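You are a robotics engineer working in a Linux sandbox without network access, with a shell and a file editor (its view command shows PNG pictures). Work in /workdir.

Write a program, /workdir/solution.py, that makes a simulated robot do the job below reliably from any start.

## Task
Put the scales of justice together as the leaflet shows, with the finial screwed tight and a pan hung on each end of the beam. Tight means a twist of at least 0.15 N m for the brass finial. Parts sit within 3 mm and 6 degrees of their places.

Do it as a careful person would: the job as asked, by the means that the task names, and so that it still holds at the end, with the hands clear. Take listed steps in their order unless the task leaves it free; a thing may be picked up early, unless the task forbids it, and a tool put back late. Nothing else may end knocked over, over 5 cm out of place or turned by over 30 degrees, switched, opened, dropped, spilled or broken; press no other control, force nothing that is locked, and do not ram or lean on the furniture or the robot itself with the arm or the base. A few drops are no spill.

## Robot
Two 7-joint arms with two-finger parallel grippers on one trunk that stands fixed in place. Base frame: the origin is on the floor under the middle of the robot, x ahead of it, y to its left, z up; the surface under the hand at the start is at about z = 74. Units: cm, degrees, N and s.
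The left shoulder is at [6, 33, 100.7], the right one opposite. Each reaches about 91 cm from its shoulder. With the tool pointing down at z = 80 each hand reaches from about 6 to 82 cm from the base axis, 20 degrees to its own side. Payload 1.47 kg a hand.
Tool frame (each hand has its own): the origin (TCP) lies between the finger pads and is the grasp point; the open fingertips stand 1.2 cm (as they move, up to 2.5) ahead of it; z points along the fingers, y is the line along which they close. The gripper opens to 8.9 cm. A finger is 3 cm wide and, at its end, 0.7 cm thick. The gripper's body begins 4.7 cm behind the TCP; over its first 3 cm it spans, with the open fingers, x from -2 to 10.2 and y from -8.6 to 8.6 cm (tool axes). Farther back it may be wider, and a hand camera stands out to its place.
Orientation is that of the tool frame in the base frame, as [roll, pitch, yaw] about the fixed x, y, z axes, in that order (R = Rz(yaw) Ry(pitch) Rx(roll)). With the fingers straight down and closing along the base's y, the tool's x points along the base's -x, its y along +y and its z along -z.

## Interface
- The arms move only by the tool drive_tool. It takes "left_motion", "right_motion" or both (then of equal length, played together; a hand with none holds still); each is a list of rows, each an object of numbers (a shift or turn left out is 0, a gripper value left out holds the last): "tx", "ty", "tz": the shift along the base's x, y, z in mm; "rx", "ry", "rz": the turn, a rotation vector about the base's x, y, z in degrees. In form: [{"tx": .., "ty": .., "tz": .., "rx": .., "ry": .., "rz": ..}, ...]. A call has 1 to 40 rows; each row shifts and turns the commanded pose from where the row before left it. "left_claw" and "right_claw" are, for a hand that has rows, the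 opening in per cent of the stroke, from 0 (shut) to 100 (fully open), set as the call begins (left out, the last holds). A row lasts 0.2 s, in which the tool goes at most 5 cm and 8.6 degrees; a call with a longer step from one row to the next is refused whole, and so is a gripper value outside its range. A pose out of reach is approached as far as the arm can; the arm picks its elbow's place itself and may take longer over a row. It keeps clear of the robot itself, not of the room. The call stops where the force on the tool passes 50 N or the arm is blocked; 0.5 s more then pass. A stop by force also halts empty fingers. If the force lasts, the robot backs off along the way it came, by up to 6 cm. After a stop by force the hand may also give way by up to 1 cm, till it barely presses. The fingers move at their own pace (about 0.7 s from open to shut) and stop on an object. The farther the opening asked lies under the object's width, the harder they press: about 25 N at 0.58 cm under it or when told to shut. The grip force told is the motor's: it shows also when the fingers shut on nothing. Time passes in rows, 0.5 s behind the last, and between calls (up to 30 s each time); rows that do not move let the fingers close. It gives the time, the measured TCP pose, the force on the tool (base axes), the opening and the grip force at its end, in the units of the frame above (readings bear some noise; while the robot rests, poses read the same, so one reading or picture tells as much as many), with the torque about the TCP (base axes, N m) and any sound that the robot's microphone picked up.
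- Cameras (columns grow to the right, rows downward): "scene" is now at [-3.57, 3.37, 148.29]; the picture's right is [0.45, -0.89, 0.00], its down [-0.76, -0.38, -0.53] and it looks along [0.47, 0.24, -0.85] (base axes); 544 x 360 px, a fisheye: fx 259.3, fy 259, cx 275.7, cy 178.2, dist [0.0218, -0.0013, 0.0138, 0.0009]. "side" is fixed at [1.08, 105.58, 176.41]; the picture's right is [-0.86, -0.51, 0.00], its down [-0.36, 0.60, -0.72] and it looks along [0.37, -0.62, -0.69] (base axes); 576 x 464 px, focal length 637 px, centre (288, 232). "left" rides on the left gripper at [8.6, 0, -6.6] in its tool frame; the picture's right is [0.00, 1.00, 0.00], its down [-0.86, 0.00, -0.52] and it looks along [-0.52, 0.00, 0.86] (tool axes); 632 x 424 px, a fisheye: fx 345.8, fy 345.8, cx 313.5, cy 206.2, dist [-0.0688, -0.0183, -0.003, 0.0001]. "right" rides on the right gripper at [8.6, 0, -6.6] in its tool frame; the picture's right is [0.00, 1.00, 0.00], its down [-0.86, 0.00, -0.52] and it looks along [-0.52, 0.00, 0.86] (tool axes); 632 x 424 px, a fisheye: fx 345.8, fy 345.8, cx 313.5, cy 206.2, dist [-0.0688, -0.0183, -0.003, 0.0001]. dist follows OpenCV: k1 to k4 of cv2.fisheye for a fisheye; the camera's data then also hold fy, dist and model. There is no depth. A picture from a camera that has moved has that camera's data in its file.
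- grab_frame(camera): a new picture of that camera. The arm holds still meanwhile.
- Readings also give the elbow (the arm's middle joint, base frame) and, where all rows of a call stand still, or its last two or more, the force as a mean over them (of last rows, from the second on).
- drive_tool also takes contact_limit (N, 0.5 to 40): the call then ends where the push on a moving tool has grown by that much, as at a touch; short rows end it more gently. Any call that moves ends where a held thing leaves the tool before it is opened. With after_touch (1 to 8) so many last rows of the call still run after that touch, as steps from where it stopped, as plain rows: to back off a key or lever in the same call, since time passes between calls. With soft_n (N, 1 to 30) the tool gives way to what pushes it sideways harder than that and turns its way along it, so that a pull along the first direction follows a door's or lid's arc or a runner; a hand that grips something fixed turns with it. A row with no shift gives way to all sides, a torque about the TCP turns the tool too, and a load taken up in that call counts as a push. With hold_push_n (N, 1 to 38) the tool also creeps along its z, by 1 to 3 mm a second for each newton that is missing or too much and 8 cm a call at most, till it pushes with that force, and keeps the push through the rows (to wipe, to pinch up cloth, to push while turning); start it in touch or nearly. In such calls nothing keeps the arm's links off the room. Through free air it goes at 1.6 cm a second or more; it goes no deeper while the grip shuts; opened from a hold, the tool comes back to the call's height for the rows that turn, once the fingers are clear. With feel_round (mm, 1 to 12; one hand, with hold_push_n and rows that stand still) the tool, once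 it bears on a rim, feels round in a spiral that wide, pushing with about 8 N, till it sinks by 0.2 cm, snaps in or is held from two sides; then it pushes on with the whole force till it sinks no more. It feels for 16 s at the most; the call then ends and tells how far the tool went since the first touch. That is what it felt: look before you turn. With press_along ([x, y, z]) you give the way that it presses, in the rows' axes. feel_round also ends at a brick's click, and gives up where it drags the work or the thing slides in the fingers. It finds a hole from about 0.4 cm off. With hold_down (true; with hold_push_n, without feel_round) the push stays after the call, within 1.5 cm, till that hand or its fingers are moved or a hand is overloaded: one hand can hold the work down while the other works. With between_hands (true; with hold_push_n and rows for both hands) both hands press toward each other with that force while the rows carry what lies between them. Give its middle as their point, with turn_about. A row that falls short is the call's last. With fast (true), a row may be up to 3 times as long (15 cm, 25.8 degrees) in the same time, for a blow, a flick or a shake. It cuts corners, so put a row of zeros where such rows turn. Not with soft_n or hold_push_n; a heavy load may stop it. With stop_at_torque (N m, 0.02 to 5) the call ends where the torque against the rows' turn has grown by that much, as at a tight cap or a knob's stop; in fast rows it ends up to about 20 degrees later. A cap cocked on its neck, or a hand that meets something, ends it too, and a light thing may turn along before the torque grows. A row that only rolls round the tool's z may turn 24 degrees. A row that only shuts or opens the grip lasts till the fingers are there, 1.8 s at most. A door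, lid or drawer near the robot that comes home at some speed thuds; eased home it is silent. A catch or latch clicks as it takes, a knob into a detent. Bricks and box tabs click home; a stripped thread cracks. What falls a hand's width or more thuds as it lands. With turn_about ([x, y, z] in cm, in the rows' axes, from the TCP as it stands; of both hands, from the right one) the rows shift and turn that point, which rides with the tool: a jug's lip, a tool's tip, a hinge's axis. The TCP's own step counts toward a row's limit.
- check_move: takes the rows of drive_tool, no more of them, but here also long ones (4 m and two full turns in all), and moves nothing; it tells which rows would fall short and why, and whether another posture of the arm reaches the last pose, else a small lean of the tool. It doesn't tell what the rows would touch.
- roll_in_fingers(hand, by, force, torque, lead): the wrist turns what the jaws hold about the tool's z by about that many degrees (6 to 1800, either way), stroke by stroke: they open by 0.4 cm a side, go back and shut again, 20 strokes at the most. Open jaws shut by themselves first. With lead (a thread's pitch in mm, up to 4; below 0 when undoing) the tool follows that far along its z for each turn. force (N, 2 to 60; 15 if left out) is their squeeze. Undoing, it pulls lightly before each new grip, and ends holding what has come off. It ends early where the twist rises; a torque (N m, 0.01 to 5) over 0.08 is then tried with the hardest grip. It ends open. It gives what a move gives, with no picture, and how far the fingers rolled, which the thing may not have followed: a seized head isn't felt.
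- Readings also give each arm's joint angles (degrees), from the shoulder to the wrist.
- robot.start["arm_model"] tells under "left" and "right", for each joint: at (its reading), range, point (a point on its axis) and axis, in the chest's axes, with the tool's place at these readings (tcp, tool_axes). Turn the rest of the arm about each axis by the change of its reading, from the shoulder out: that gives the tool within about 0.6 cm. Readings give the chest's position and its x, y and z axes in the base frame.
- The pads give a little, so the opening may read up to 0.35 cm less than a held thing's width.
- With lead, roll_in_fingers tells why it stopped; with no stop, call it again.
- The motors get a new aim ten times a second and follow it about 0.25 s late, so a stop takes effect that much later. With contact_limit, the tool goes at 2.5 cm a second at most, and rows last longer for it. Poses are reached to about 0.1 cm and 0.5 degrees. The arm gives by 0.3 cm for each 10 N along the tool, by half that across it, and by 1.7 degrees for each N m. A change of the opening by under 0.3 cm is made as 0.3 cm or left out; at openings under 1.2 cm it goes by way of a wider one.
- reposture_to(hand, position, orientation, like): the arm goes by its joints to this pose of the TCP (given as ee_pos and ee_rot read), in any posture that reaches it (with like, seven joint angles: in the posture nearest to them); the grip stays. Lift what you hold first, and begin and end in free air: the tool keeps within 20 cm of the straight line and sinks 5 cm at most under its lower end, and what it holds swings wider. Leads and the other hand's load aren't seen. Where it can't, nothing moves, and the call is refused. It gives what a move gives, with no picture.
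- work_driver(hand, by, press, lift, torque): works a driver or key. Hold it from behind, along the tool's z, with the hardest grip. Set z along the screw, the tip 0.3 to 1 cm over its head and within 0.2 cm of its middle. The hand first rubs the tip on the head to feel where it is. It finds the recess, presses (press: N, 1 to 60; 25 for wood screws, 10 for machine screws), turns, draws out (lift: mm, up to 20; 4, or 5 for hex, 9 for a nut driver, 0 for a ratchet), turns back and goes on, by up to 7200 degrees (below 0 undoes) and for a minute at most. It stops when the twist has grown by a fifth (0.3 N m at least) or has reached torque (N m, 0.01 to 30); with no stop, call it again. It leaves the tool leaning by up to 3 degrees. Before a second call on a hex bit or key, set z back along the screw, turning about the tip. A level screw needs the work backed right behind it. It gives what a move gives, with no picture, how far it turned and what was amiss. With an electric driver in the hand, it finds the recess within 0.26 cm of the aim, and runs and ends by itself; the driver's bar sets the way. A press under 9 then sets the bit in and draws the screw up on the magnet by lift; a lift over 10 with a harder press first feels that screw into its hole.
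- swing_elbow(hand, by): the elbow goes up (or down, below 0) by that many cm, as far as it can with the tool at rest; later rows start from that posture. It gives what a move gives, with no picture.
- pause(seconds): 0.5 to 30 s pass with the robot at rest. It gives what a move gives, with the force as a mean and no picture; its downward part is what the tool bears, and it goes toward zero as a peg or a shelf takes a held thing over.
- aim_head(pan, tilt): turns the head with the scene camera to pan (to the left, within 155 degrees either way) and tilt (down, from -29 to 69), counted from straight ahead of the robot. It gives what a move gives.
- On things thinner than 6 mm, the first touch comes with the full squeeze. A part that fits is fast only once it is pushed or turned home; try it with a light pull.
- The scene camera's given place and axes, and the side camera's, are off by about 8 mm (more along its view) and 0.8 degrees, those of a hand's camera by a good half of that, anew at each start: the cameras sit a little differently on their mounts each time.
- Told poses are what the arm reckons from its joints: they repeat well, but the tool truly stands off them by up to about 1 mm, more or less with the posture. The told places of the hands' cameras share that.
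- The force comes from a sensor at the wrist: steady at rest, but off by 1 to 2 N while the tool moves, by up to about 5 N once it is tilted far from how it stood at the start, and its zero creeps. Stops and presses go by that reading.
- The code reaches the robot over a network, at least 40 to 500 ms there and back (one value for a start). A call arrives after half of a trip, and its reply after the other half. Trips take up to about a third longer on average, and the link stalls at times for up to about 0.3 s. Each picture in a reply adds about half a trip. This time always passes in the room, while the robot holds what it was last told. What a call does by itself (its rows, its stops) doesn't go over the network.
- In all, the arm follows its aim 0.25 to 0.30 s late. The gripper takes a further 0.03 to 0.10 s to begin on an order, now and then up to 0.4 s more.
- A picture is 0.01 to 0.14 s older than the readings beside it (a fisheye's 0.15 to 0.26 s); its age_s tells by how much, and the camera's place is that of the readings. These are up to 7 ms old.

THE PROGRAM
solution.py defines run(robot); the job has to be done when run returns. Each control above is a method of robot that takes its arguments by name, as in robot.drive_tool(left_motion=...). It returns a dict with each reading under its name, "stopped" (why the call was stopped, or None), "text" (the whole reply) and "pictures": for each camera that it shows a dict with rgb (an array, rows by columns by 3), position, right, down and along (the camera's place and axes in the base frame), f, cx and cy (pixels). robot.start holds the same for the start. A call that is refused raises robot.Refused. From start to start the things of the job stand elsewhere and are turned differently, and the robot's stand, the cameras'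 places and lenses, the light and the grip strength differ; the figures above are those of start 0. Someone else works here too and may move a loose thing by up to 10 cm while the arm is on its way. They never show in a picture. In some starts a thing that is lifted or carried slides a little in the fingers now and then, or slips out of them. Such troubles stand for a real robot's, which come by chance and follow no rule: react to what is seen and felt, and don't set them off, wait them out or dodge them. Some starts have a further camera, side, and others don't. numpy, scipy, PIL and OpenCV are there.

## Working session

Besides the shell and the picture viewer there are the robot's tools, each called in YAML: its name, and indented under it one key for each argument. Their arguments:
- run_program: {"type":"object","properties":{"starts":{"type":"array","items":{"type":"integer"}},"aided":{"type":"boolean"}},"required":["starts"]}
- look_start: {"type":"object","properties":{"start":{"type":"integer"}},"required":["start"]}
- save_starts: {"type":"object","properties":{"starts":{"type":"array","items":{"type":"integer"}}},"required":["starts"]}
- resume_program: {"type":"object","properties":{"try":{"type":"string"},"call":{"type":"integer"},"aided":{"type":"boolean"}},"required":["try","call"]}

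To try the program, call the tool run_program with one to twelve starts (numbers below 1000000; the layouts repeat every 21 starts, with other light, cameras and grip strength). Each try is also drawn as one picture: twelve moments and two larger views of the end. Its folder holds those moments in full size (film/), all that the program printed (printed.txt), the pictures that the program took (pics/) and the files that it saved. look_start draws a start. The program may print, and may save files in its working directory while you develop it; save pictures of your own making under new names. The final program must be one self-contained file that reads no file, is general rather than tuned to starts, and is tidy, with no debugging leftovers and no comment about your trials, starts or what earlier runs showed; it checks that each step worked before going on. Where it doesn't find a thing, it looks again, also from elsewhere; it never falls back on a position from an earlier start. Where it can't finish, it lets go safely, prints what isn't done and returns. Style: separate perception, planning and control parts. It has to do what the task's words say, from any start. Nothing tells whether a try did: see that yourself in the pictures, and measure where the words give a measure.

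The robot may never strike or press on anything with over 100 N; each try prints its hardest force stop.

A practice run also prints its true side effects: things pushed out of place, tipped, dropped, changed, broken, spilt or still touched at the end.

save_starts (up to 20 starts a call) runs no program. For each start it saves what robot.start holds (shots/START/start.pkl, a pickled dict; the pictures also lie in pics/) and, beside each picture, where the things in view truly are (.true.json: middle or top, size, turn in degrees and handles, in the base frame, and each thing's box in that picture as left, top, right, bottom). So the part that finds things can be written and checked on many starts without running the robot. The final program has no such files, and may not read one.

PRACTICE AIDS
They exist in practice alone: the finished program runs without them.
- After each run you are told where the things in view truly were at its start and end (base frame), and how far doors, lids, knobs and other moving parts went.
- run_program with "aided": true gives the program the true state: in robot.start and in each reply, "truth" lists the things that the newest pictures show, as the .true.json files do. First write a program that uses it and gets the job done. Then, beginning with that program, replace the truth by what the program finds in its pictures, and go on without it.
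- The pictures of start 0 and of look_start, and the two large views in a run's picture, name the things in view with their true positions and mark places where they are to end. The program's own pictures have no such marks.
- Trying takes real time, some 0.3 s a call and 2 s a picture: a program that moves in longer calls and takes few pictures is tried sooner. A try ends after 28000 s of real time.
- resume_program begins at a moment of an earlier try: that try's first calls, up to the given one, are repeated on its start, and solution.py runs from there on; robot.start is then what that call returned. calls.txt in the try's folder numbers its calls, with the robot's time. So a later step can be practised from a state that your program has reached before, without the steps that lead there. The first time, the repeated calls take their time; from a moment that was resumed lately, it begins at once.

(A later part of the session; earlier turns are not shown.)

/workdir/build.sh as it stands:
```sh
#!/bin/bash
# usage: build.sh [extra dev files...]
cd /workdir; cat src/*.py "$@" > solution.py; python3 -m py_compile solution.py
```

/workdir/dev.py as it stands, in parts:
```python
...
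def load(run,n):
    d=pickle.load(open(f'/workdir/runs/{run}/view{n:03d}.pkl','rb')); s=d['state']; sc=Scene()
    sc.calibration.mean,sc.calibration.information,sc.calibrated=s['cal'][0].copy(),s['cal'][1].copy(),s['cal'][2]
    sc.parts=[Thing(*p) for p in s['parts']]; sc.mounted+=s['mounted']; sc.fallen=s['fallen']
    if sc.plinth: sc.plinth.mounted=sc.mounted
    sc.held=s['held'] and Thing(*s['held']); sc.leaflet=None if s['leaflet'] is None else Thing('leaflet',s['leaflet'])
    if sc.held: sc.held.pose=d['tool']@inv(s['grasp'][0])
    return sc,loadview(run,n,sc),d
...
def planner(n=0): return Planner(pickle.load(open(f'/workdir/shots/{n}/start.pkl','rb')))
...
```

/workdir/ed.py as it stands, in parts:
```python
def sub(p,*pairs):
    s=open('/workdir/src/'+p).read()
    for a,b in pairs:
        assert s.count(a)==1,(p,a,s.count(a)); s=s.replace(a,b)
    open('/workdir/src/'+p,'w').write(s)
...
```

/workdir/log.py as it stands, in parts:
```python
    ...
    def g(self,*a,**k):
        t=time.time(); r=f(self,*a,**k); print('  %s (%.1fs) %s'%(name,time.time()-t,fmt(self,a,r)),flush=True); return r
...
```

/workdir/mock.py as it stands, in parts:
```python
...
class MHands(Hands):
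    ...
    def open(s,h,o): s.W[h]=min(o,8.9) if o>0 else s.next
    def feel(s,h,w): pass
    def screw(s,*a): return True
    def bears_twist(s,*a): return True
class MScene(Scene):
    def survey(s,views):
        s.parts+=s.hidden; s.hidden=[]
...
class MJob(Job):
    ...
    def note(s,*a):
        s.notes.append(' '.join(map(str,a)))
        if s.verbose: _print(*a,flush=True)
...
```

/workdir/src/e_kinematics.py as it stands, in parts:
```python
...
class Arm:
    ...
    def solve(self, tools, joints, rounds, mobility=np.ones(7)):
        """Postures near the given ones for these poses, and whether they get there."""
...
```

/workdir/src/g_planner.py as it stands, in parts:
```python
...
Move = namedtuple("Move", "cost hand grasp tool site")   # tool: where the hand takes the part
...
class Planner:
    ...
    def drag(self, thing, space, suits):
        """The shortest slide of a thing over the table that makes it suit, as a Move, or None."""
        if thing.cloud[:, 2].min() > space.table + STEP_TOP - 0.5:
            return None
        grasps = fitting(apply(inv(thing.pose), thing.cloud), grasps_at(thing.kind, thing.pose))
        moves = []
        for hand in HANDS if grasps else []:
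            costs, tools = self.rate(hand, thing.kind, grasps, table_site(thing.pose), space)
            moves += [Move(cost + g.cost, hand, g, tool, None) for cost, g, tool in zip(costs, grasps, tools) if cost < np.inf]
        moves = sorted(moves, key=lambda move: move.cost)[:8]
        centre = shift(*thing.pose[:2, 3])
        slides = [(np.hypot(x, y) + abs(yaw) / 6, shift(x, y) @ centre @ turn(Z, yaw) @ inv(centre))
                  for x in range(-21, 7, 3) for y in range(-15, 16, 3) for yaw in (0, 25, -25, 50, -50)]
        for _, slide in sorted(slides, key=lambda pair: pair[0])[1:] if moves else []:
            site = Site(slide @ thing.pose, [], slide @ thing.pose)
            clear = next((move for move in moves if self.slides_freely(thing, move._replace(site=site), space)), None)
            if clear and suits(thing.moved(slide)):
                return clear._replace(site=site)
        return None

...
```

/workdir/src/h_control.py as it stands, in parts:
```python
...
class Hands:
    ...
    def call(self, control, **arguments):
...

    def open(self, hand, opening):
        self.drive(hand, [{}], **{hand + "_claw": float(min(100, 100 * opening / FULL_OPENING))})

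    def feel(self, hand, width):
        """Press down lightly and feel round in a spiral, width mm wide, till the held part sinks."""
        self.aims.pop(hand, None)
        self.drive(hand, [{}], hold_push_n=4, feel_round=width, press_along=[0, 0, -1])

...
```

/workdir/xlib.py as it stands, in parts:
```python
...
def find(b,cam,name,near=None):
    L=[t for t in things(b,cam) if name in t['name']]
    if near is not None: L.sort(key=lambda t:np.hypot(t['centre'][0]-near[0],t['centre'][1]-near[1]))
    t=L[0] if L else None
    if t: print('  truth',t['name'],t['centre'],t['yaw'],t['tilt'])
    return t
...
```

```bash
cd /workdir && ps aux | grep -i python | grep -v grep; cat src/d_scene.py
```

```text
# ---------------------------------------------------------------------------
# Perception: finding the parts by their silhouettes
# ---------------------------------------------------------------------------

PARTS = ("plinth", "column", "beam", "finial", "pan", "pan")
FIXED = 1e-6             # the doubt about something that cannot change
PERCHED_DOUBT = (0.4, 0.4, 0.2, 0.06, 0.06, 0.1)

Find = namedtuple("Find", "score fill kind pose")


def colour_of(kind):
    return "marble" if kind == "plinth" else "brass"


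class Thing:
    """A part or the leaflet. The plinth carries what is mounted on it, as (kind, offset)."""

    def __init__(self, kind, T, perched=False):
        self.kind, self.pose, self.mounted = kind, T, []
        self.perched = perched   # it need not rest flat on the table
        self.fit = 1.0           # the share of its outline that lay on edges when it was last seen
        self.rise = 0.0          # how much higher it seemed to that camera than it is

    @property
    def pieces(self):
        return [(SHAPES[kind], colour_of(kind), self.pose @ offset)
                for kind, offset in [(self.kind, np.eye(4))] + self.mounted]

    @property
    def middle(self):
        return apply(self.pose, SHAPES[self.kind].middle)

    @property
    def cloud(self):
        return np.vstack([apply(T, shape.cloud) for shape, _, T in self.pieces])

    def moved(self, motion):
        """A copy, as it would stand after a motion."""
        copy = Thing(self.kind, motion @ self.pose)
        copy.mounted = list(self.mounted)
        return copy

    def body(self, rise=FIXED):
        """A body that may slide and turn on the table, or in all ways if perched. Hung pans are left out."""
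        if self.perched:
            return Body(self.pieces, shift(*self.middle), PERCHED_DOUBT)
        spin = FIXED if self.kind in ROUND and abs(self.pose[2, 2]) > 0.9 else 0.2
        pieces = [piece for i, piece in enumerate(self.pieces) if i == 0 or piece[0] is not SHAPES["pan"]]
        return Body(pieces, shift(*self.middle), (1, 1, rise, FIXED, FIXED, spin), grounded=True)


def screens_of(things):
    return [(shape, T) for thing in things for shape, _, T in thing.pieces]


class Clues:
    """What a view says for and against a part, pixel by pixel, leaving out what is known."""

    def __init__(self, view, leaflet, screens=()):
        self.view = view
        self.clear = view.shows(view.grid) & ~view.behind(*view.fingers)
        if leaflet:
            self.clear &= ~grown(view.behind(SHAPES["leaflet"], leaflet.pose), 4)
        self.explain(screens)

    def explain(self, screens):
        claimed = np.zeros_like(self.clear)
        for shape, T in screens:
            if apply(inv(self.view.pose) @ T, shape.middle)[2] > 0:
                claimed |= self.view.silhouette(shape, T)
        self.free = self.clear & ~grown(claimed, 2)
        maps = {name: layer[::COARSE, ::COARSE] for name, layer in self.view.maps.items()}
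        maps["brass"] = np.maximum(maps["brass"], 0.7 * maps["glare"])
        self.table, self.marble = maps["table"] * self.clear, maps["marble"] * self.clear
        self.evidence = {colour: (1.2 * maps[colour] - 0.2) * self.free - 0.8 * self.table
                         for colour in ("brass", "marble")}

    def weigh(self, kind, T):
        """The evidence for a part at this pose, the number of pixels that could give some, and of all its pixels."""
        outlines = self.view.outlines(SHAPES[kind], T)
        corner, stencil = cutout(outlines)
        return [float((window(layer, corner, stencil.shape[::-1]) * stencil).sum())
                for layer in (self.evidence[colour_of(kind)], self.free)] + [float(stencil.sum())]

    def votes(self, points, plinth):
        """The evidence for brass at each point of a grid, and which points are in plain sight."""
        pixels = self.view.project(points) / COARSE
        layers = np.dstack([self.evidence["brass"] - 0.5 * self.table - 1.3 * self.marble, self.free, self.table])
        votes, free, table = np.moveaxis(self.view.sample(layers.astype(np.float32), pixels), -1, 0)
        seen = self.view.shows(pixels * COARSE) & (free > 0.5)
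        unsure, local = seen & (table < 0.5), inv(plinth.pose)
        seen[unsure] = ~SHAPES["plinth"].hides(apply(local, self.view.pose[:3, 3]), apply(local, points[unsure]))
        return votes * seen, seen

    def spots(self, colour, height):
        """Where blobs of a colour lie on the table, if their middles are at this height."""
        count, labels, stats, centres = cv2.connectedComponentsWithStats((self.evidence[colour] > 0.4).astype(np.uint8))
        spots = []
        for label in 1 + np.flatnonzero(stats[1:, cv2.CC_STAT_AREA] >= 20):
            ring = grown(labels == label, 5) & self.free & (labels == 0)
            spot = self.view.cast(centres[label] * COARSE, height)
            if self.table[ring].sum() > 0.4 * ring.sum() and np.linalg.norm(spot - self.view.pose[:3, 3]) < 75:
                spots.append((stats[label, cv2.CC_STAT_AREA], spot))
        return spots


def cutout(outlines):
    """The corner and the mask of the smallest window round some outlines."""
    points = np.vstack(outlines)
    corner = np.floor(points.min(0)).astype(int)
    return corner, paint(outlines, corner, np.ceil(points.max(0)).astype(int) - corner + 1)


def window(layer, corner, size):
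    """A part of a map, with zeros beyond its border."""
    move = np.float32([[1, 0, -corner[0]], [0, 1, -corner[1]]])
    return cv2.warpAffine(layer.astype(np.float32, copy=False), move, tuple(map(int, size)), flags=cv2.INTER_NEAREST)


def slide_match(kind, T, clues, reach, slack):
    """The shift over the table that fits a part best. Views may disagree by slack."""
    shape, step = SHAPES[kind], reach / 12
    span = np.arange(-12, 13) * step
    slides = np.stack(np.meshgrid(span, span, 0), -1)[:, :, 0]
    middle = apply(T, shape.middle)
    total = np.zeros(slides.shape[:2], np.float32)
    for clue in clues:
        moves = np.round((clue.view.project(middle + slides) - clue.view.project(middle)) / COARSE).astype(int)
        least, most = moves.min((0, 1)), moves.max((0, 1))
        corner, stencil = cutout(clue.view.outlines(shape, T))
        patch = window(clue.evidence[colour_of(kind)], corner + least, most - least + stencil.shape[::-1])
        response = cv2.matchTemplate(patch, stencil.astype(np.float32), cv2.TM_CCORR)
        scores = response[moves[..., 1] - least[1], moves[..., 0] - least[0]]
        total += 0.1 * scores + 0.9 * cv2.dilate(scores, np.ones((1 + 2 * round(slack / step),) * 2))
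    return total.max(), shift(*slides[np.unravel_index(total.argmax(), total.shape)]) @ T


def match(kind, poses, clues, slack):
    """The best fit of a part near one of these poses, which share a place on the table."""
    middle = apply(poses[0], SHAPES[kind].middle)
    clues = [clue for clue in clues if clue.view.shows(clue.view.project(middle))]
    if not clues:
        return Find(0, 0, kind, poses[0])
    fits = sorted((slide_match(kind, T, clues, 4.5, slack) for T in poses), key=lambda fit: -fit[0])
    score, T = max((slide_match(kind, T, clues, 1.8, slack) for _, T in fits[:4]), key=lambda fit: fit[0])
    _, free, whole = np.transpose([clue.weigh(kind, T) for clue in clues])
    return Find(score, score / (free.sum() + 1) if (free > 0.5 * whole).any() else 0, kind, T)


def nudge_match(kind, T, clue, frame, steps):
    """Nudge a pose by ever finer steps (twists in a frame) while its silhouette gains by it."""
    best = clue.weigh(kind, T)[0]
    for scale in (1, 1, 1, 0.5, 0.5, 0.5, 0.25, 0.25, 0.125):
        for step in np.vstack([steps, np.negative(steps)]):
            nudged = frame @ twist(scale * step) @ inv(frame) @ T
            score = clue.weigh(kind, nudged)[0]
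            if score > 1.005 * best + 1:
                best, T = score, nudged
    return T


def brass_field(clues, plinth, low, high, step):
    """A grid of points, and how well the views agree that each lies in brass of no known part."""
    points = np.stack(np.meshgrid(*map(np.arange, low, high, [step] * 3), indexing="ij"), -1)
    total, count = 0, 1
    for clue in clues:
        votes, seen = clue.votes(points, plinth)
        total, count = total + votes, count + seen
    return points, total / count


def brass_places(clues, plinth):
    """Where most unknown brass is, low over the table or at any height by the plinth; the likeliest first."""
    table = plinth.pose[2, 3]
    points, field = brass_field(clues, plinth, (24, -52, table + 0.5), (100, 77, table + 20), 1.0)
    field *= (points[..., 2] < table + 9) | (np.linalg.norm((points - plinth.middle)[..., :2], axis=-1) < 13)
    mass = uniform_filter(np.maximum(field - 0.3, 0), 5, mode="constant")
    for _ in range(3):
        if mass.max() > 0.002:
            place = points[np.unravel_index(mass.argmax(), mass.shape)]
            mass[np.linalg.norm(points - place, axis=-1) < 10] = 0
            yield place


def poses_within(kind, points, field, chains=400):
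    """Distinct poses of a part, in any attitude, that lie well inside the brass of a field."""
    shape, chance = SHAPES[kind], np.random.default_rng(0)
    cloud = chance.permutation(shape.cloud)[:90] - shape.middle
    origin, step = points[0, 0, 0], points[1, 1, 1] - points[0, 0, 0]

    def inside(poses):
        return map_coordinates(field, ((apply(poses, cloud) - origin) / step).T, order=1, cval=-1.5).mean(0)

    seeds = points[field >= np.sort(field, axis=None)[-300]]
    poses = pose(Rotation.from_quat(chance.normal(size=(chains, 4))).as_matrix(), chance.choice(seeds, chains))
    scores = inside(poses)
    for scale in np.geomspace(2.0, 0.08, 150):
        sizes = scale * np.r_[1, 1, 1, 1 / np.sqrt(np.var(cloud, 0).sum() - np.var(cloud, 0))]
        tried = poses @ twist(chance.normal(size=(chains, 6)) * sizes * (chance.random((chains, 6)) < 0.4))
        gains = np.maximum(inside(tried) - scores, 0)
        poses[gains > 0], scores = tried[gains > 0], scores + gains
    found, tree = [], cKDTree(shape.cloud)
    for T in poses[np.argsort(-scores)[:min(120, np.sum(scores > 0))]] @ shift(*-shape.middle):
        if all(tree.query(apply(inv(other) @ T, shape.corners))[0].max() > 0.7 for other in found):
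            found.append(T)
    return found[:8]


def stay_heading(T, views, screens, span):
    """A pan's pose turned about its axis, by up to span degrees, till its two thin stays lie on lines in the views."""
    angles = np.arange(-span, span + 1)
    turned, bare = T @ turn(Z, angles), Shape(SHAPES["pan"].solids[:2])
    stays = [(np.linspace(cone.a, cone.b, 24)[2:-2], np.tile(cone.axes[2], (20, 1))) for cone in SHAPES["pan"].solids[2:]]
    points, along = joined(stays)
    points, along = apply(turned, points), apply(pose(turned[:, :3, :3]), along)
    merit = 0
    for view in views:
        eye = view.pose[:3, 3]
        across = unit(np.cross(along, points - eye)) * (0.13 + 0.005 * np.linalg.norm(points - eye, axis=-1, keepdims=True))
        left, middle, right = (view.sample(view.smooth, view.project(points + side * across)) for side in (-1, 0, 1))
        dark, bright = np.minimum(left, right) - middle, middle - np.maximum(left, right)
        contrast = np.linalg.norm(np.maximum(dark, 0) + 0.4 * np.maximum(bright, 0), axis=-1)
        seen = view.shows(view.project(points))
        for shape, place in [(bare, T), view.fingers] + screens:
            seen &= ~shape.hides(apply(inv(place), eye), apply(inv(place), points.reshape(-1, 3))).reshape(seen.shape)
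        merit = merit + (np.sqrt(np.maximum(contrast - 4, 0)) * seen).sum(1)
    merit = np.convolve(merit, (0.7, 1, 0.7), "same")
    return turned[np.argmax(merit * (1 + 0.3 * np.exp(-(angles / 20) ** 2)))] if merit.max() > 50 else T


def fit_near(kind, T, frame, doubt, views, screens):
    """A part fitted close to a pose, and its body. A pan is then turned by its stays and fitted again."""
    bodies = [Body(Thing(kind, T).pieces, frame, doubt) for _ in range(3)]
    for body, reaches in zip(bodies, ((10, 6, 3, 2, 2), (5, 3, 2, 2), (2, 2, 2))):
        adjust([body], views, screens, reaches)
    body = max(bodies, key=lambda body: body.support)
    if kind == "pan":
        T = stay_heading(body.motion @ T, views, screens, 25)
        body = Body(Thing(kind, T).pieces, frame, doubt)
        adjust([body], views, screens, (2, 2))
    return body.motion @ T, body


def find_leaflet(views, table):
    """The leaflet, by its lower edge: it covers the table behind that, but not before it or beside it."""
    step = 0.5
    spots = np.stack(np.meshgrid(np.arange(60, 104, step), np.arange(-50, 75, step), table, indexing="ij"), -1)[:, :, 0]
    covered, count = 0, 0.5
    for view in views:
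        pixels = view.project(spots)
        seen = view.shows(pixels) * view.sample(Clues(view, None).clear.astype(np.float32), pixels / COARSE)
        covered, count = covered + seen * (1 - 2 * view.sample(view.maps["table"], pixels)), count + seen
    span = np.arange(-26, 26.1, step)
    offsets = np.stack(np.meshgrid(span, span, 0, indexing="ij"), -1)[:, :, 0]
    best, leaflet = 0.4, None
    for yaw in np.arange(-30, 31, 1.5):
        depth, aside, _ = np.moveaxis(apply(turn(Z, -yaw), offsets), -1, 0)
        beyond = np.abs(aside) - LEAFLET_WIDTH / 2
        kernel = (np.abs(depth) < 1.5) * np.where(beyond < 0, np.sign(depth), -3.0 * (beyond < 3) * (depth > 0))
        scores = cv2.filter2D((covered / count).astype(np.float32), -1, kernel / np.abs(kernel).sum(),
                              borderType=cv2.BORDER_CONSTANT)
        if scores.max() > best:
            spot = spots[np.unravel_index(scores.argmax(), scores.shape)]
            best, leaflet = scores.max(), Thing("leaflet", shift(*spot) @ turn(Z, yaw))
    return leaflet


# ---------------------------------------------------------------------------
# Perception: the scene as far as it is known
# ---------------------------------------------------------------------------

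GOOD_FIT = 0.4           # the least share of a part's outline that has to lie on edges
FAIR_FIT = 0.5           # a held part that fits less well than this is tried in other attitudes
SURE_FIT = 0.68          # a fallen part that fits less well than this may be perched
PERCHED_MARGIN = 0.04    # it counts as perched only if it then fits better by this much

# A held part may slide over the pads and swing between them; a pan, with its low boss, may also lean sideways.
IN_HAND_DOUBT = dict.fromkeys(SHAPES, (0.5, 0.15, 0.5, 0.015, 0.15, 0.04)) | {"pan": (0.5, 0.1, 0.5, 0.08, 0.15, 0.04)}
IN_HAND_STEPS = np.diag([0.4, 0, 0.4, 0.06, 0.08, 0])[[0, 2, 4, 3]]
IN_HAND_SWINGS = np.setdiff1d(np.arange(-42, 43, 7), 0)


class Scene:
    def __init__(self):
        self.calibration = Calibration()
        self.calibrated = False
        self.leaflet = None
        self.parts = []          # what stands or lies on the table
        self.held = None         # the part in the working hand
        self.mounted = []        # shared with the plinth, and kept while that is lost from sight
        self.fallen = set()      # kinds that may rest in any way

    @property
    def plinth(self):
        return next((part for part in self.parts if part.kind == "plinth"), None)

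    @property
    def missing(self):
        kinds = list(PARTS)
        for kind in [part.kind for part in self.others()] + [kind for kind, _ in self.mounted]:
            kinds.remove(kind)
        return kinds

    def others(self, *things):
        return [part for part in self.parts + [self.held] if part and part not in things]

    def screens(self, thing):
        """All that may cover a thing in a picture, with what is mounted on it."""
        return screens_of(self.others(thing)) + screens_of([thing])[1:]

    def survey(self, views):
        """Find the leaflet and all parts afresh. The first survey also calibrates the cameras."""
        self.parts = []
        self.leaflet = self.leaflet or find_leaflet(views, self.calibration.table)
        for _ in range(3):
            found = self._detect(views)
            if found and not self.calibrated:
                self._calibrate(list(found), views)
            for thing, rivals in found.items():
                self._confirm(thing, [thing.pose] + rivals, views)
            self.fallen.update(self.missing)

    def search(self, views, hints):
        """Look for fallen parts in any attitude, such as on the plinth. Hints are likely (kind, pose) pairs."""
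        doubted = [part for part in self.others(self.plinth) if part.kind in self.fallen and part.fit < SURE_FIT]
        self.parts = [part for part in self.parts if part not in doubted]
        hints = hints + [(part.kind, part.pose) for part in doubted]
        clues = [Clues(view, self.leaflet) for view in views]
        for kind in self.missing:
            for clue in clues:
                clue.explain(screens_of(self.others(self.plinth)) + screens_of([self.plinth])[1:])
            for place in brass_places(clues, self.plinth):
                low = np.maximum(place - 12, (0, -99, self.calibration.table))
                starts = poses_within(kind, *brass_field(clues, self.plinth, low, place + 12, 0.3))
                starts += [T for hinted, T in hints if hinted == kind and np.linalg.norm(T[:3, 3] - place) < 12]
                near = sorted((view for view in views if view.shows(view.project(place))),
                              key=lambda view: np.linalg.norm(view.pose[:3, 3] - place))[:7]
                if not starts or not near:
                    continue
                readings = [self._fitted(Thing(kind, starts[0], perched=True), starts, near)]
                readings += [self._fitted(flat, [flat.pose], near) for flat in doubted
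                             if flat.kind == kind and flat not in self.parts and np.linalg.norm(flat.middle - place) < 12]
                best = max(readings, key=lambda part: part.fit - PERCHED_MARGIN * part.perched)
                if best.fit >= GOOD_FIT:
                    self.parts.append(best)
                    break

    def forget(self, thing):
        """Give up what was known of a part; it may have fallen."""
        self.parts = [part for part in self.parts if part is not thing]
        self.held = None if self.held is thing else self.held
        self.fallen.add(thing.kind)

    def update(self, view):
        """Forget the parts that a view shows to be gone, and find them if it shows where they went."""
        clue = Clues(view, self.leaflet)
        for part in list(self.parts):
            if view.shows(view.project(part.middle)):
                clue.explain(self.screens(part))
                score, free, whole = clue.weigh(part.kind, part.pose)
                if free > max(0.4 * whole, 40) and score < 0.05 * free:
                    self.parts.remove(part)
        if self.missing:
            for thing, rivals in self._detect([view]).items():
                self._confirm(thing, [thing.pose] + rivals, [view])

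    def locate(self, thing, views, rise=FIXED):
        """Measure a part closely; it is forgotten if it does not fit."""
        if thing not in self.parts:
            return False
        slid = match(thing.kind, [thing.pose], [Clues(views[-1], self.leaflet, self.screens(thing))], 0).pose
        starts = [thing.pose, slid] if apart(slid, thing.pose)[0] > 0.4 else [thing.pose]
        return self._confirm(thing, starts, views, rise)

    def locate_plinth(self, views):
        """Measure the plinth closely against this camera, and how far the beam has turned in its play."""
        plinth = self.plinth
        if not self.locate(plinth, views, rise=0.1):
            return False
        for index, (kind, offset) in enumerate(self.mounted):
            deviation = self.deviation(index, views) if kind == "beam" else None
            if deviation is not None:
                self.mounted[index] = kind, offset @ turn(Z, heading(deviation))
                return self._confirm(plinth, [plinth.pose], views, 0.1)
        return True

    def locate_held(self, view):
        """Measure how the held part sits in the fingers; if it fits badly, it may have swung between the pads."""
        held, screens, fits = self.held, screens_of(self.parts), []
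        pads, steps = view.tool @ shift(z=1.5), IN_HAND_STEPS[:3 + (held.kind == "pan")]
        nudged = nudge_match(held.kind, held.pose, Clues(view, self.leaflet, screens), pads, steps)
        for starts in ((held.pose, nudged), pads @ turn(Y, IN_HAND_SWINGS) @ inv(pads) @ held.pose):
            fits += [fit_near(held.kind, start, pads, IN_HAND_DOUBT[held.kind], [view], screens) for start in starts]
            T, body = max(fits, key=lambda fit: fit[1].support)
            if body.fit > FAIR_FIT:
                break
        held.pose, held.fit = T if body.fit >= GOOD_FIT else held.pose, body.fit

    def deviation(self, index, views):
        """How far a mounted part is seen from its seat, as a pose in the seat's frame, or None."""
        kind, offset = self.mounted[index]
        seat = shift(z=self.plinth.rise) @ self.plinth.pose @ offset
        tilt, spin = {"pan": (0.04, 0.2), "beam": (0.01, 0.1)}.get(kind, (0.01, FIXED))
        doubt = (0.05, 0.05, 0.5, tilt, tilt, spin)
        screens = self.screens(self.plinth)
        del screens[index - len(self.mounted)]
        T, body = fit_near(kind, seat, seat @ shift(z=BOSS_BOTTOM * (kind == "pan")), doubt, views,
                           screens + screens_of([self.plinth])[:1])
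        return inv(seat) @ T if body.fit > GOOD_FIT else None

    def _calibrate(self, things, views):
        prior = self.calibration.information
        for reaches in ((12, 8, 5, 3), (4, 2, 2)):
            self.calibration.information = prior
            bodies = [thing.body() for thing in things]
            adjust(bodies, views, (), reaches, learn=True)
            for thing, body in zip(things, bodies):
                thing.pose = body.motion @ thing.pose
        self.leaflet = find_leaflet(views, self.calibration.table) or self.leaflet
        self.calibrated = True

    def _fitted(self, thing, starts, views, rise=FIXED):
        """A part, fitted to the edges in the views from the best of some poses. It stays on or over the table."""
        screens, fits = screens_of(self.others(thing)), []
        for start in starts:
            thing.pose = start
            for reaches in ((10, 6, 3), (3, 2, 2)):
                body = thing.body(rise)
                adjust([body], views, screens, reaches)
                moved = body.motion @ thing.pose
                sunk = min(apply(moved, SHAPES[thing.kind].corners)[:, 2].min() - self.calibration.table, 0)
                risen = sunk if thing.perched else (moved - thing.pose)[2, 3]
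                thing.pose = shift(z=-risen) @ moved
                if thing.kind == "pan" and reaches[0] > 3:
                    thing.pose = stay_heading(thing.pose, views, screens, 90)
            fits.append((body.support * body.fit, body.fit, risen, thing.pose))
        _, thing.fit, thing.rise, thing.pose = max(fits, key=lambda fit: fit[0])
        return thing

    def _confirm(self, thing, starts, views, rise=FIXED):
        """Fit a known part anew, or forget it."""
        if self._fitted(thing, starts, views, rise).fit < GOOD_FIT:
            self.parts.remove(thing)
        return thing.fit >= GOOD_FIT

    def _detect(self, views):
        """Find what is missing among the blobs that nothing known accounts for.

        Gives each find with its rivals: the poses in other rests that have much the same silhouette."""
        clues = [Clues(view, self.leaflet) for view in views]
        found = {}
        for colour in ("marble", "brass"):
            kinds = [kind for kind in RESTS if colour_of(kind) == colour]
            if not set(kinds) & set(self.missing):
                continue
            for clue in clues:
                clue.explain(screens_of(self.others()))
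            spots = [spot for clue in clues for spot in clue.spots(colour, self.calibration.table + 1.5)]
            tried, rankings = [], []
            for _, spot in sorted(spots, key=lambda pair: -pair[0])[:30]:
                if all(np.linalg.norm(spot - other) > 2.5 for other in tried):
                    tried.append(spot)
                    rankings.append(sorted(self._readings(kinds, spot, clues), key=lambda find: -find.score))
            taken = [part.cloud for part in self.parts]
            for find, *others in sorted(rankings, key=lambda finds: -finds[0].score):
                thing = Thing(find.kind, find.pose)
                if find.fill > 0.35 and all(cKDTree(cloud).query(thing.cloud)[0].min() > 0.3 for cloud in taken):
                    taken.append(thing.cloud)
                    if find.kind in self.missing:
                        self._enter(thing, clues)
                        found[thing] = [T for score, _, kind, T in others if kind == find.kind and score > 0.75 * find.score]
        return found

    def _readings(self, kinds, spot, clues):
        """The best fit at a spot of each kind in each of its likely rests."""
        for kind in kinds:
            for attitude, yaws in RESTS[kind][:None if kind in self.fallen else 1 + (kind == "finial")]:
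                place = shift(*spot[:2], self.calibration.table) @ turn(Z, np.array(yaws)) @ resting(kind, attitude)
                yield match(kind, place, clues, 0.2 if self.calibrated else 0.8)

    def _enter(self, thing, clues):
        """Take up a found part. The plinth is turned so that what is mounted on it shows."""
        def shown(T):
            return sum(clue.weigh(kind, T @ offset)[0] for kind, offset in self.mounted for clue in clues)

        if thing.kind == "plinth":
            thing.mounted = self.mounted
            thing.pose = max(thing.pose @ symmetries("plinth"), key=shown)
        self.parts.append(thing)
```

```bash
cd /workdir && cat > t.py <<'EOF'
from ed import sub
sub('src/h_control.py',('''    def open(self, hand, opening):
''','''    def raise_elbow(self, hand):
        self.aims.pop(hand, None)
        self.call("swing_elbow", hand=hand, by=20)

    def open(self, hand, opening):
'''))
sub('mock.py',('''    def feel(s,h,w): pass
''','''    def feel(s,h,w): pass
    def raise_elbow(s,h):
        arm=s.job.planner.arms[h]; j=s.J[h].copy(); s.job.note('  ELBOW',j.round()); j[2]*=0.5
        s.J[h]=arm.solve(s.T[h][None],j[None],25,np.array([1,1,0.02,1,1,1,1]))[0][0]
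'''))
sub('src/d_scene.py',('''                        found[thing] = [T for score, _, kind, T in others if kind == find.kind and score > 0.75 * find.score]
''','''                        found[thing] = [other.pose for other in others
                                        if other.kind == find.kind and other.score > 0.75 * find.score]
'''))
sub('src/g_planner.py',('''            moves += [Move(cost + g.cost, hand, g, tool, None) for cost, g, tool in zip(costs, grasps, tools) if cost < np.inf]
''','''            moves += [Move(cost + grasp.cost, hand, grasp, tool, None)
                      for cost, grasp, tool in zip(costs, grasps, tools) if cost < np.inf]
'''))
EOF
python t.py; ./build.sh log.py; awk 'length>124{print FILENAME":"FNR": "length}' src/*.py; cat dev.py | head -30
```

```text
src/d_scene.py:472: 125
src/g_planner.py:283: 127
import pickle,glob,json,time,sys
for f in sorted(glob.glob('/workdir/src/*.py')): exec(compile(open(f).read(),f,'exec'))
sys.path.insert(0,'/workdir')
from mont import *
np.set_printoptions(precision=3,suppress=True,linewidth=170)
def overlay(view,pieces,box=True,size=620,screens=(),camera=None):
    cam=view.pose if camera is None else camera; pts=[];found=[]
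    hands=[view.fingers]
    for i,p in enumerate(pieces):
        t=Trace(view,cam,p,[(s,T) for j,(s,_,T) in enumerate(pieces) if j!=i]+list(screens)+(hands if p[1]!='dark' else []),2)
        if len(t.pixels)==0: continue
        o,w=t.offsets(np.zeros(2),1.7); pts.append(t.pixels); found.append((t.pixels+t.normals*o[:,None])[w>0])
    if not pts: return view.rgb
    pts=np.vstack(pts); found=np.vstack(found)
    lo=np.maximum(pts.min(0)-10,0).astype(int); hi=np.minimum(pts.max(0)+10,view.size).astype(int)
    if not box: lo=np.zeros(2,int); hi=view.size
    k=min(8,size/max(hi-lo)); im=zoom(view.rgb,k,(*lo,*hi))
    for P,c in ((found,(0,255,0)),(pts,(255,0,0))):
        for a in P: cv2.circle(im,tuple(((a-lo+.5)*k-.5).round().astype(int).tolist()),1,c,-1)
    return im
NAMES={'marble plinth':'plinth','reeded column':'column','balance beam':'beam','hanging pan':'pan','brass finial':'finial'}
def report(sc,truth):
    for t in truth:
        if t['name'] not in NAMES: print('  ',t); continue
        k=NAMES[t['name']]; c=[p for p in sc.parts if p.kind==k]
        if not c: print('  MISSING',k); continue
        p=min(c,key=lambda p:np.linalg.norm(p.middle-t['centre']))
        yaw=heading(p.pose) if k!='finial' else np.degrees(np.arctan2(p.pose[1,2],p.pose[0,2]))
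        print('  ',k,(p.middle-t['centre']).round(2),round((yaw-t['yaw']+90)%180-90,1) if k!='column' else '',round(getattr(p,'fit',0),2),end=';')
    print()Traceback (most recent call last):
  File "/workdir/t.py", line 2, in <module>
    sub('src/h_control.py',('''    def open(self, hand, opening):
    ~~~^^^^^^^^^^^^^^^^^^^^^^^^^^^^^^^^^^^^^^^^^^^^^^^^^^^^^^^^^^
    ''','''    def raise_elbow(self, hand):
    ^^^^^^^^^^^^^^^^^^^^^^^^^^^^^^^^^^^^^^^
    ...<3 lines>...
        def open(self, hand, opening):
        ^^^^^^^^^^^^^^^^^^^^^^^^^^^^^^
    '''))
    ^^^^^
  File "/workdir/ed.py", line 2, in sub
    s=open('/workdir/src/'+p).read()
      ~~~~^^^^^^^^^^^^^^^^^^^
FileNotFoundError: [Errno 2] No such file or directory: '/workdir/src/src/h_control.py'
```

```bash
cd /workdir && sleep 560; cat rg0.txt rg1.txt
```

```text
022_start21 pan 37 14s 
022_start28 pan 35 8s 
022_start36 finial 24 11s 
022_start36 pan 47 11s 
023_start21 pan 35 9s 
023_start22 finial 31 16s 
023_start30 pan 36 11s 
023_start36 column 15 13s 
023_start36 beam 59 15s 
024_start33 pan 41 8s 
024_start35 finial 26 10s 
024_start38 finial 23 10s 
024_start39 column 8 13s 
024_start39 finial 39 12s 
024_start39 pan 156 16s MISSING plinth
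024_start41 finial 33 9s 
024_start41 pan 65 7s 
025_start33 pan 40 19s CHANGED pan lean 107 fit 0.08 err 83.56 -> lean 0 fit 0.11 err 81.07
025_start35 column 29 21s MISSING column
025_start35 finial 71 17s 
025_start46 pan 35 9s 
025_start47 beam 22 12s 
025_start47 pan 55 10s 
025_start48 column 21 10s 
025_start48 column 35 12s 
025_start48 finial 68 9s MISSING finial
025_start54 finial 33 13s 
025_start54 finial 47 12s 
026_start33 finial 16 8s 
026_start33 finial 33 9s 
026_start33 finial 47 7s 
026_start33 finial 62 7s 
026_start35 beam 19 16s CHANGED beam lean 121 fit 0.56 err 0.68 -> lean 0 fit 0.84 err 0.13
026_start35 pan 57 19s MISSING pan
026_start48 finial 8 11s 
026_start56 finial 16 12s 
026_start56 finial 42 8s 
026_start57 column 18 13s 
026_start57 finial 47 11s 
026_start57 pan 70 16s 
026_start58 column 23 15s MISSING column
026_start58 beam 49 15s 
026_start58 beam 68 19s CHANGED beam lean 0 fit 0.63 err 0.59 -> lean 90 fit 0.84 err 0.09
026_start58 pan 119 12s 
026_start61 finial 27 9s 
026_start63 finial 16 7s 
026_start63 finial 33 9s MISSING finial
026_start63 finial 71 8s 
026_start63 finial 88 8s 
026_start63 finial 102 8s 
027_start66 column 8 13s 
022_start21 pan 44 12s 
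022_start36 beam 12 16s 
022_start36 finial 31 14s 
023_start21 finial 16 9s 
023_start22 beam 12 16s 
023_start30 finial 19 10s 
023_start36 column 8 12s 
023_start36 beam 32 15s CHANGED beam lean 90 fit 0.68 err 0.15 -> lean 121 fit 0.70 err 0.37
023_start36 beam 68 45s MISSING beam
024_start35 finial 16 10s 
024_start38 finial 16 8s 
024_start38 finial 33 9s 
024_start39 column 16 13s 
024_start39 pan 67 24s MISSING pan
024_start41 finial 18 8s 
024_start41 finial 43 8s 
025_start33 finial 16 8s 
025_start35 column 8 12s 
025_start35 finial 53 14s 
025_start39 pan 47 9s 
025_start47 beam 15 13s 
025_start47 pan 42 13s 
025_start48 column 11 11s 
025_start48 column 28 12s 
025_start48 finial 61 9s 
025_start54 beam 12 18s CHANGED beam lean 90 fit 0.51 err 0.89 -> lean 0 fit 0.77 err 0.07
025_start54 finial 40 13s 
025_start54 finial 54 9s 
026_start33 finial 23 7s 
026_start33 finial 40 7s 
026_start33 finial 55 7s 
026_start35 column 8 12s 
026_start35 pan 50 24s 
026_start35 pan 75 20s MISSING pan
026_start48 beam 19 13s 
026_start56 finial 23 11s 
026_start57 column 8 15s 
026_start57 finial 36 9s 
026_start57 pan 63 12s 
026_start58 column 8 13s 
026_start58 beam 42 19s 
026_start58 beam 58 19s 
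026_start58 pan 106 16s 
026_start61 finial 17 9s 
026_start61 pan 43 13s 
026_start63 finial 23 8s 
```

```bash
cd /workdir && sed -i "s#sub('src/#sub('#; s#sub('mock.py'#sub('../mock.py'#" t.py && python t.py; ./build.sh log.py; awk 'length>124{print FILENAME":"FNR": "length}' src/*.py; cat src/b_shapes.py | sed -n 100,238p
```

```text
def slot_hole(length, width, z):
    corners = rectangle(length, width)
    return joined([segment((*corners[i], z), (*corners[(i + 1) % 4], z), (8, 4)[i % 2]) for i in range(4)])


def surface(solid, spacing):
    """Points spread over the sides and both ends of a solid."""
    def spread(a, b):
        return np.linspace(a, b, 2 + int(np.linalg.norm(b - a, axis=-1).max() / spacing))

    rings = [spread(ring, np.roll(ring, -1, axis=0)) for ring in solid.corners.reshape(2, -1, 3)]
    count = min(len(ring) for ring in rings)
    low, high = (np.linspace(ring[0], ring[-1], count).reshape(-1, 3) for ring in rings)
    sheets = [spread(low, high)] + [spread(ring, ring * 0 + ring.mean(0)) for ring in (low, high)]
    return np.vstack([sheet.reshape(-1, 3) for sheet in sheets])


class Shape:
    """A union of convex solids, with the outlines of the holes in them."""

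    def __init__(self, solids, holes=(), spacing=None):
        self.solids, self.holes = solids, list(holes)
        self.corners = np.vstack([solid.corners for solid in solids])
        self.splits = np.cumsum([len(solid.corners) for solid in solids])[:-1]
        self.middle = (self.corners.min(0) + self.corners.max(0)) / 2
        if spacing:
            points = np.vstack([self.corners] + [surface(solid, spacing) for solid in solids])
            self.cloud = points[np.unique(np.round(points / spacing), axis=0, return_index=True)[1]]

    def contour(self, eye):
        return joined([solid.contour(eye) for solid in self.solids] + self.holes)

    def hides(self, eye, points):
        """Which points the shape covers, seen from the eye."""
        hidden = np.zeros(len(points), bool)
        for solid in self.solids:
            rate = (points - eye) @ solid.normals.T
            rate[np.abs(rate) < 1e-9] = 1e-9
            crossing = (solid.offsets - 0.01 - solid.normals @ eye) / rate
            enter = np.where(rate < 0, crossing, 0).max(1)
            leave = np.where(rate > 0, crossing, 1).min(1)
            hidden |= enter < np.minimum(leave, 1)
        return hidden


def beam_half(side):
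    x = side * PIN_SPAN
    arm = side * np.array([(1.45, -0.65), (8.3, -0.38), (8.3, 0.38), (1.45, 0.65)])
    return [Prism(arm, 0.04, BEAM_HEIGHT - 0.04, (20, 0, 0)),
            drum(0.04, BEAM_HEIGHT - 0.04, 0.61, 0.61, 2, (20, 20), x),
            drum(BEAM_HEIGHT - 0.04, 2.1, 0.2, 0.2, 5, x=x),
            drum(2.1, PIN_TOP, 0.2, 0.08, 1, (0, 4), x)]


LEAFLET_WIDTH, LEAFLET_DEPTH, LEAFLET_HEIGHT = 42.2, 15.0, 26.5

SHAPES = {
    "plinth": Shape([Prism(rectangle(13.57, 8.93), 0, 1.95, (36, 24, 4)),
                     Prism(rectangle(8.94, 5.94), 1.95, STEP_TOP - 0.03, (24, 16, 1)),
                     Prism(rectangle(1.0, 0.49), STEP_TOP - 0.03, ROD_TOP, (4, 2, 36)),
                     drum(ROD_TOP, STUD_TOP, 0.225, 0.225, 6, (0, 10))], spacing=0.7),
    "column": Shape([drum(0, 0.53, 1.97, 1.97, 1, (48, 48)),
                     drum(0.53, 1.2, 1.97, 1.27, 2),
                     drum(1.2, 8.9, 1.275, 1.275, 24),
                     drum(8.9, 9.5, 1.15, 1.15, 1),
                     drum(9.5, 10.43, 1.15, 1.645, 2),
                     drum(10.43, COLUMN_HEIGHT, 1.645, 1.645, 2, (48, 48))],
                    [round_hole(0.57, COLUMN_HEIGHT, 20), round_hole(0.57, 0, 20)], spacing=0.6),
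    "beam": Shape([Prism(rectangle(2.92, 1.95), 0.02, BEAM_HEIGHT - 0.02, (10, 7, 2))] + beam_half(1) + beam_half(-1),
                  [slot_hole(1.02, 0.52, BEAM_HEIGHT - 0.02), slot_hole(1.02, 0.52, 0.02)], spacing=0.45),
    "finial": Shape([drum(0, FINIAL_DRUM, FINIAL_RADIUS, FINIAL_RADIUS, 10, (40, 40)),
                     drum(FINIAL_DRUM, 2.05, FINIAL_RADIUS, 0.55, 2),
                     drum(2.05, 2.74, 0.55, 0.9, 3),
                     drum(2.74, 3.4, 0.9, 0.51, 3, (30, 0)),
                     drum(3.4, FINIAL_HEIGHT, 0.51, 0.05, 2)],
                    [round_hole(0.26, 0, 10)], spacing=0.5),
    "pan": Shape([drum(0, 0.84, 2.4, 3.4, 0, (0, 80)),
                  drum(BOSS_BOTTOM, BOSS_TOP, 1.09, 1.09, 4, (36, 36))]
                 + [Cone((0, side * 3.23, 0.84), (0, side * 1.09, 7.9), 0.118, 0.118, 20) for side in (1, -1)],
                 [round_hole(0.29, BOSS_TOP, 14)], spacing=0.5),
    # The leaflet leans on a stand behind its lower edge, which lies along y.
    "leaflet": Shape([Prism([(0, 0), (LEAFLET_DEPTH + 4, 0), (LEAFLET_DEPTH + 0.5, LEAFLET_HEIGHT),
                             (LEAFLET_DEPTH, LEAFLET_HEIGHT)], -LEAFLET_WIDTH / 2, LEAFLET_WIDTH / 2,
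                            frame=turn(X, 90))], spacing=2.5),
}
ROUND = ("column", "finial")


def symmetries(kind):
    """The turns about its own axis that leave a part as it is."""
    return turn(Z, np.arange(0, 360, 15 if kind in ROUND else 180))


def resting(kind, attitude):
    """The pose of a part that lies in this attitude on the plane z = 0, its middle over the origin."""
    shape = SHAPES[kind]
    return shift(*-apply(attitude, shape.middle)[:2], -apply(attitude, shape.corners)[:, 2].min()) @ attitude


# How each part can rest on the table, with the headings that look different.
RESTS = {
    "plinth": [(np.eye(4), range(0, 180, 10))],
    "column": [(np.eye(4), [0]), (turn(Y, 91.8), range(0, 360, 12)), (turn(Y, 180), [0])],
    "beam": [(np.eye(4), range(0, 180, 5)), (turn(X, 90), range(0, 360, 6)), (turn(X, 121), range(0, 360, 6))],
    "finial": [(turn(Y, 90), range(0, 360, 15)), (np.eye(4), [0])],
    "pan": [(np.eye(4), range(0, 180, 10))]
    + [(turn(Y, 106.6) @ turn(Z, roll), range(0, 360, 15)) for roll in (0, 45, 90, 135)],
}

FINGER_HALF_WIDTH = 1.55
FULL_OPENING = 8.9
CAMERA_BOX = ((3.0, 10.5), (-2.3, 2.3), (-11.5, -5.2))


def fingertip(opening):
    """How far the fingertips stand ahead of the TCP; they swing on links."""
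    return -2.97 + np.sqrt(5.47 ** 2 - (opening - 1.9) ** 2 / 4)


def hand_boxes(opening):
    """The hand in its tool frame as x, y and z spans; the first four boxes are the fingers' ends."""
    tip, gap = fingertip(opening), opening / 2
    wide = (-FINGER_HALF_WIDTH, FINGER_HALF_WIDTH)
    fingers = [(wide, (gap, gap + 0.65), (tip - 3.9, tip)),
               ((-0.85, 0.85), (gap + 0.6, gap + 1.35), (tip - 3.9, tip - 0.6)),
               (wide, (gap, gap + 2.2), (-4.7, tip - 3.8)),
               ((-0.8, 0.8), (gap + 2, 5.6 + 0.36 * opening), (-8.0, tip - 4.8))]
    body = [((-3.0, 3.3), (-5.3, 5.3), (-8.0, -4.7)),
            ((-3.8, 3.8), (-5.3, 5.3), (-16.0, -8.0)),
            ((-5.9, -3.0), (-1.9, 1.9), (-12.2, -7.7)),
            ((-4.5, 4.5), (-4.5, 4.5), (-26.0, -16.0))]
    return np.sort([(x, side * np.array(y), z) for x, y, z in fingers for side in (1, -1)] + body)


def hand_shape(opening, margin):
    return Shape([Prism([(x0, y0), (x1, y0), (x1, y1), (x0, y1)], z0, z1)
                  for (x0, x1), (y0, y1), (z0, z1) in hand_boxes(opening) + (-margin, margin)])
```

```bash
cd /workdir && python - <<'EOF'
import pickle
for n in (32,33,34,35,36,37,38):
    d=pickle.load(open(f'runs/023_start36/view{n:03d}.pkl','rb'))
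    print(n,[t for t in d['truth'] or [] if 'beam' in t['name']])
EOF
ps aux | grep regress | grep -v grep | wc -l
```

```text
32 [{'name': 'balance beam', 'centre': [75.5, -5.3, 75.0], 'size': [18.3, 2.0, 2.5], 'yaw': 85.0, 'tilt': 90, 'foot_top_z': [74.0, 76.0]}]
33 [{'name': 'balance beam', 'centre': [75.5, -5.3, 75.0], 'size': [18.3, 2.0, 2.5], 'yaw': 85.0, 'tilt': 90, 'foot_top_z': [74.0, 76.0]}]
34 [{'name': 'balance beam', 'centre': [75.5, -5.3, 75.0], 'size': [18.3, 2.0, 2.5], 'yaw': 85.0, 'tilt': 90, 'foot_top_z': [74.0, 76.0]}]
35 [{'name': 'balance beam', 'centre': [75.5, -5.3, 75.0], 'size': [18.3, 2.0, 2.5], 'yaw': 85.0, 'tilt': 90, 'foot_top_z': [74.0, 76.0]}]
36 [{'name': 'balance beam', 'centre': [75.5, -5.3, 75.0], 'size': [18.3, 2.0, 2.5], 'yaw': 85.0, 'tilt': 90, 'foot_top_z': [74.0, 76.0]}]
37 [{'name': 'balance beam', 'centre': [75.5, -5.3, 75.0], 'size': [18.3, 2.0, 2.5], 'yaw': 85.0, 'tilt': 90, 'foot_top_z': [74.0, 76.0]}]
38 [{'name': 'balance beam', 'centre': [75.5, -5.3, 75.0], 'size': [18.3, 2.0, 2.5], 'yaw': 85.0, 'tilt': 90, 'foot_top_z': [74.0, 76.0]}]
2
```

```bash
cd /workdir && for i in $(seq 56); do if ps aux | grep regress | grep -v grep >/dev/null; then sleep 10; else break; fi; done; grep -E "^0(2[7-9]|3)" rg0.txt rg1.txt | grep -E "CHANGED|BAD|MISSING"; wc -l rg0.txt rg1.txt; ps aux | grep regress | grep -v grep | wc -l
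```

```text
rg0.txt:033_start95 pan 61 9s MISSING pan
rg1.txt:030_start54 beam 12 16s CHANGED beam lean 90 fit 0.52 err 0.83 -> lean 0 fit 0.77 err 0.08
  69 rg0.txt
  69 rg1.txt
 138 total
0
```

```bash
cd /workdir && (python mock.py "range(0,21,2)" > mk1.txt 2>&1 &) ; (python mock.py "range(1,21,2)" > mk2.txt 2>&1 &) ; for i in $(seq 56); do if ps aux | grep mock.py | grep -v grep >/dev/null; then sleep 10; else break; fi; done; cat mk1.txt mk2.txt
```

```text
0 {} 33s picks 6 | The scales are put together.
2 {} 22s picks 5 | The scales are put together.
4 {} 35s picks 6 | The scales are put together.
6 {} 47s picks 6 | The scales are put together.
8 {} 35s picks 5 | The scales are put together.
10 {} 38s picks 5 | The scales are put together.
12 {} 29s picks 5 | The scales are put together.
14 {} 41s picks 5 | The scales are put together.
16 {} 47s picks 5 | The scales are put together.
18 {} 35s picks 7 | The scales are put together.
20 {} 54s picks 7 | The scales are put together.
1 {} 38s picks 6 | The scales are put together.
3 {} 28s picks 6 | The scales are put together.
5 {} 45s picks 6 | The scales are put together.
7 {} 32s picks 6 | The scales are put together.
9 {} 44s picks 6 | The scales are put together.
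11 {} 58s picks 7 | The scales are put together.
13 {} 54s picks 7 | The scales are put together.
15 {} 64s picks 6 | The scales are put together.
17 {} 33s picks 5 | The scales are put together.
19 {} 47s picks 6 | The scales are put together.
```

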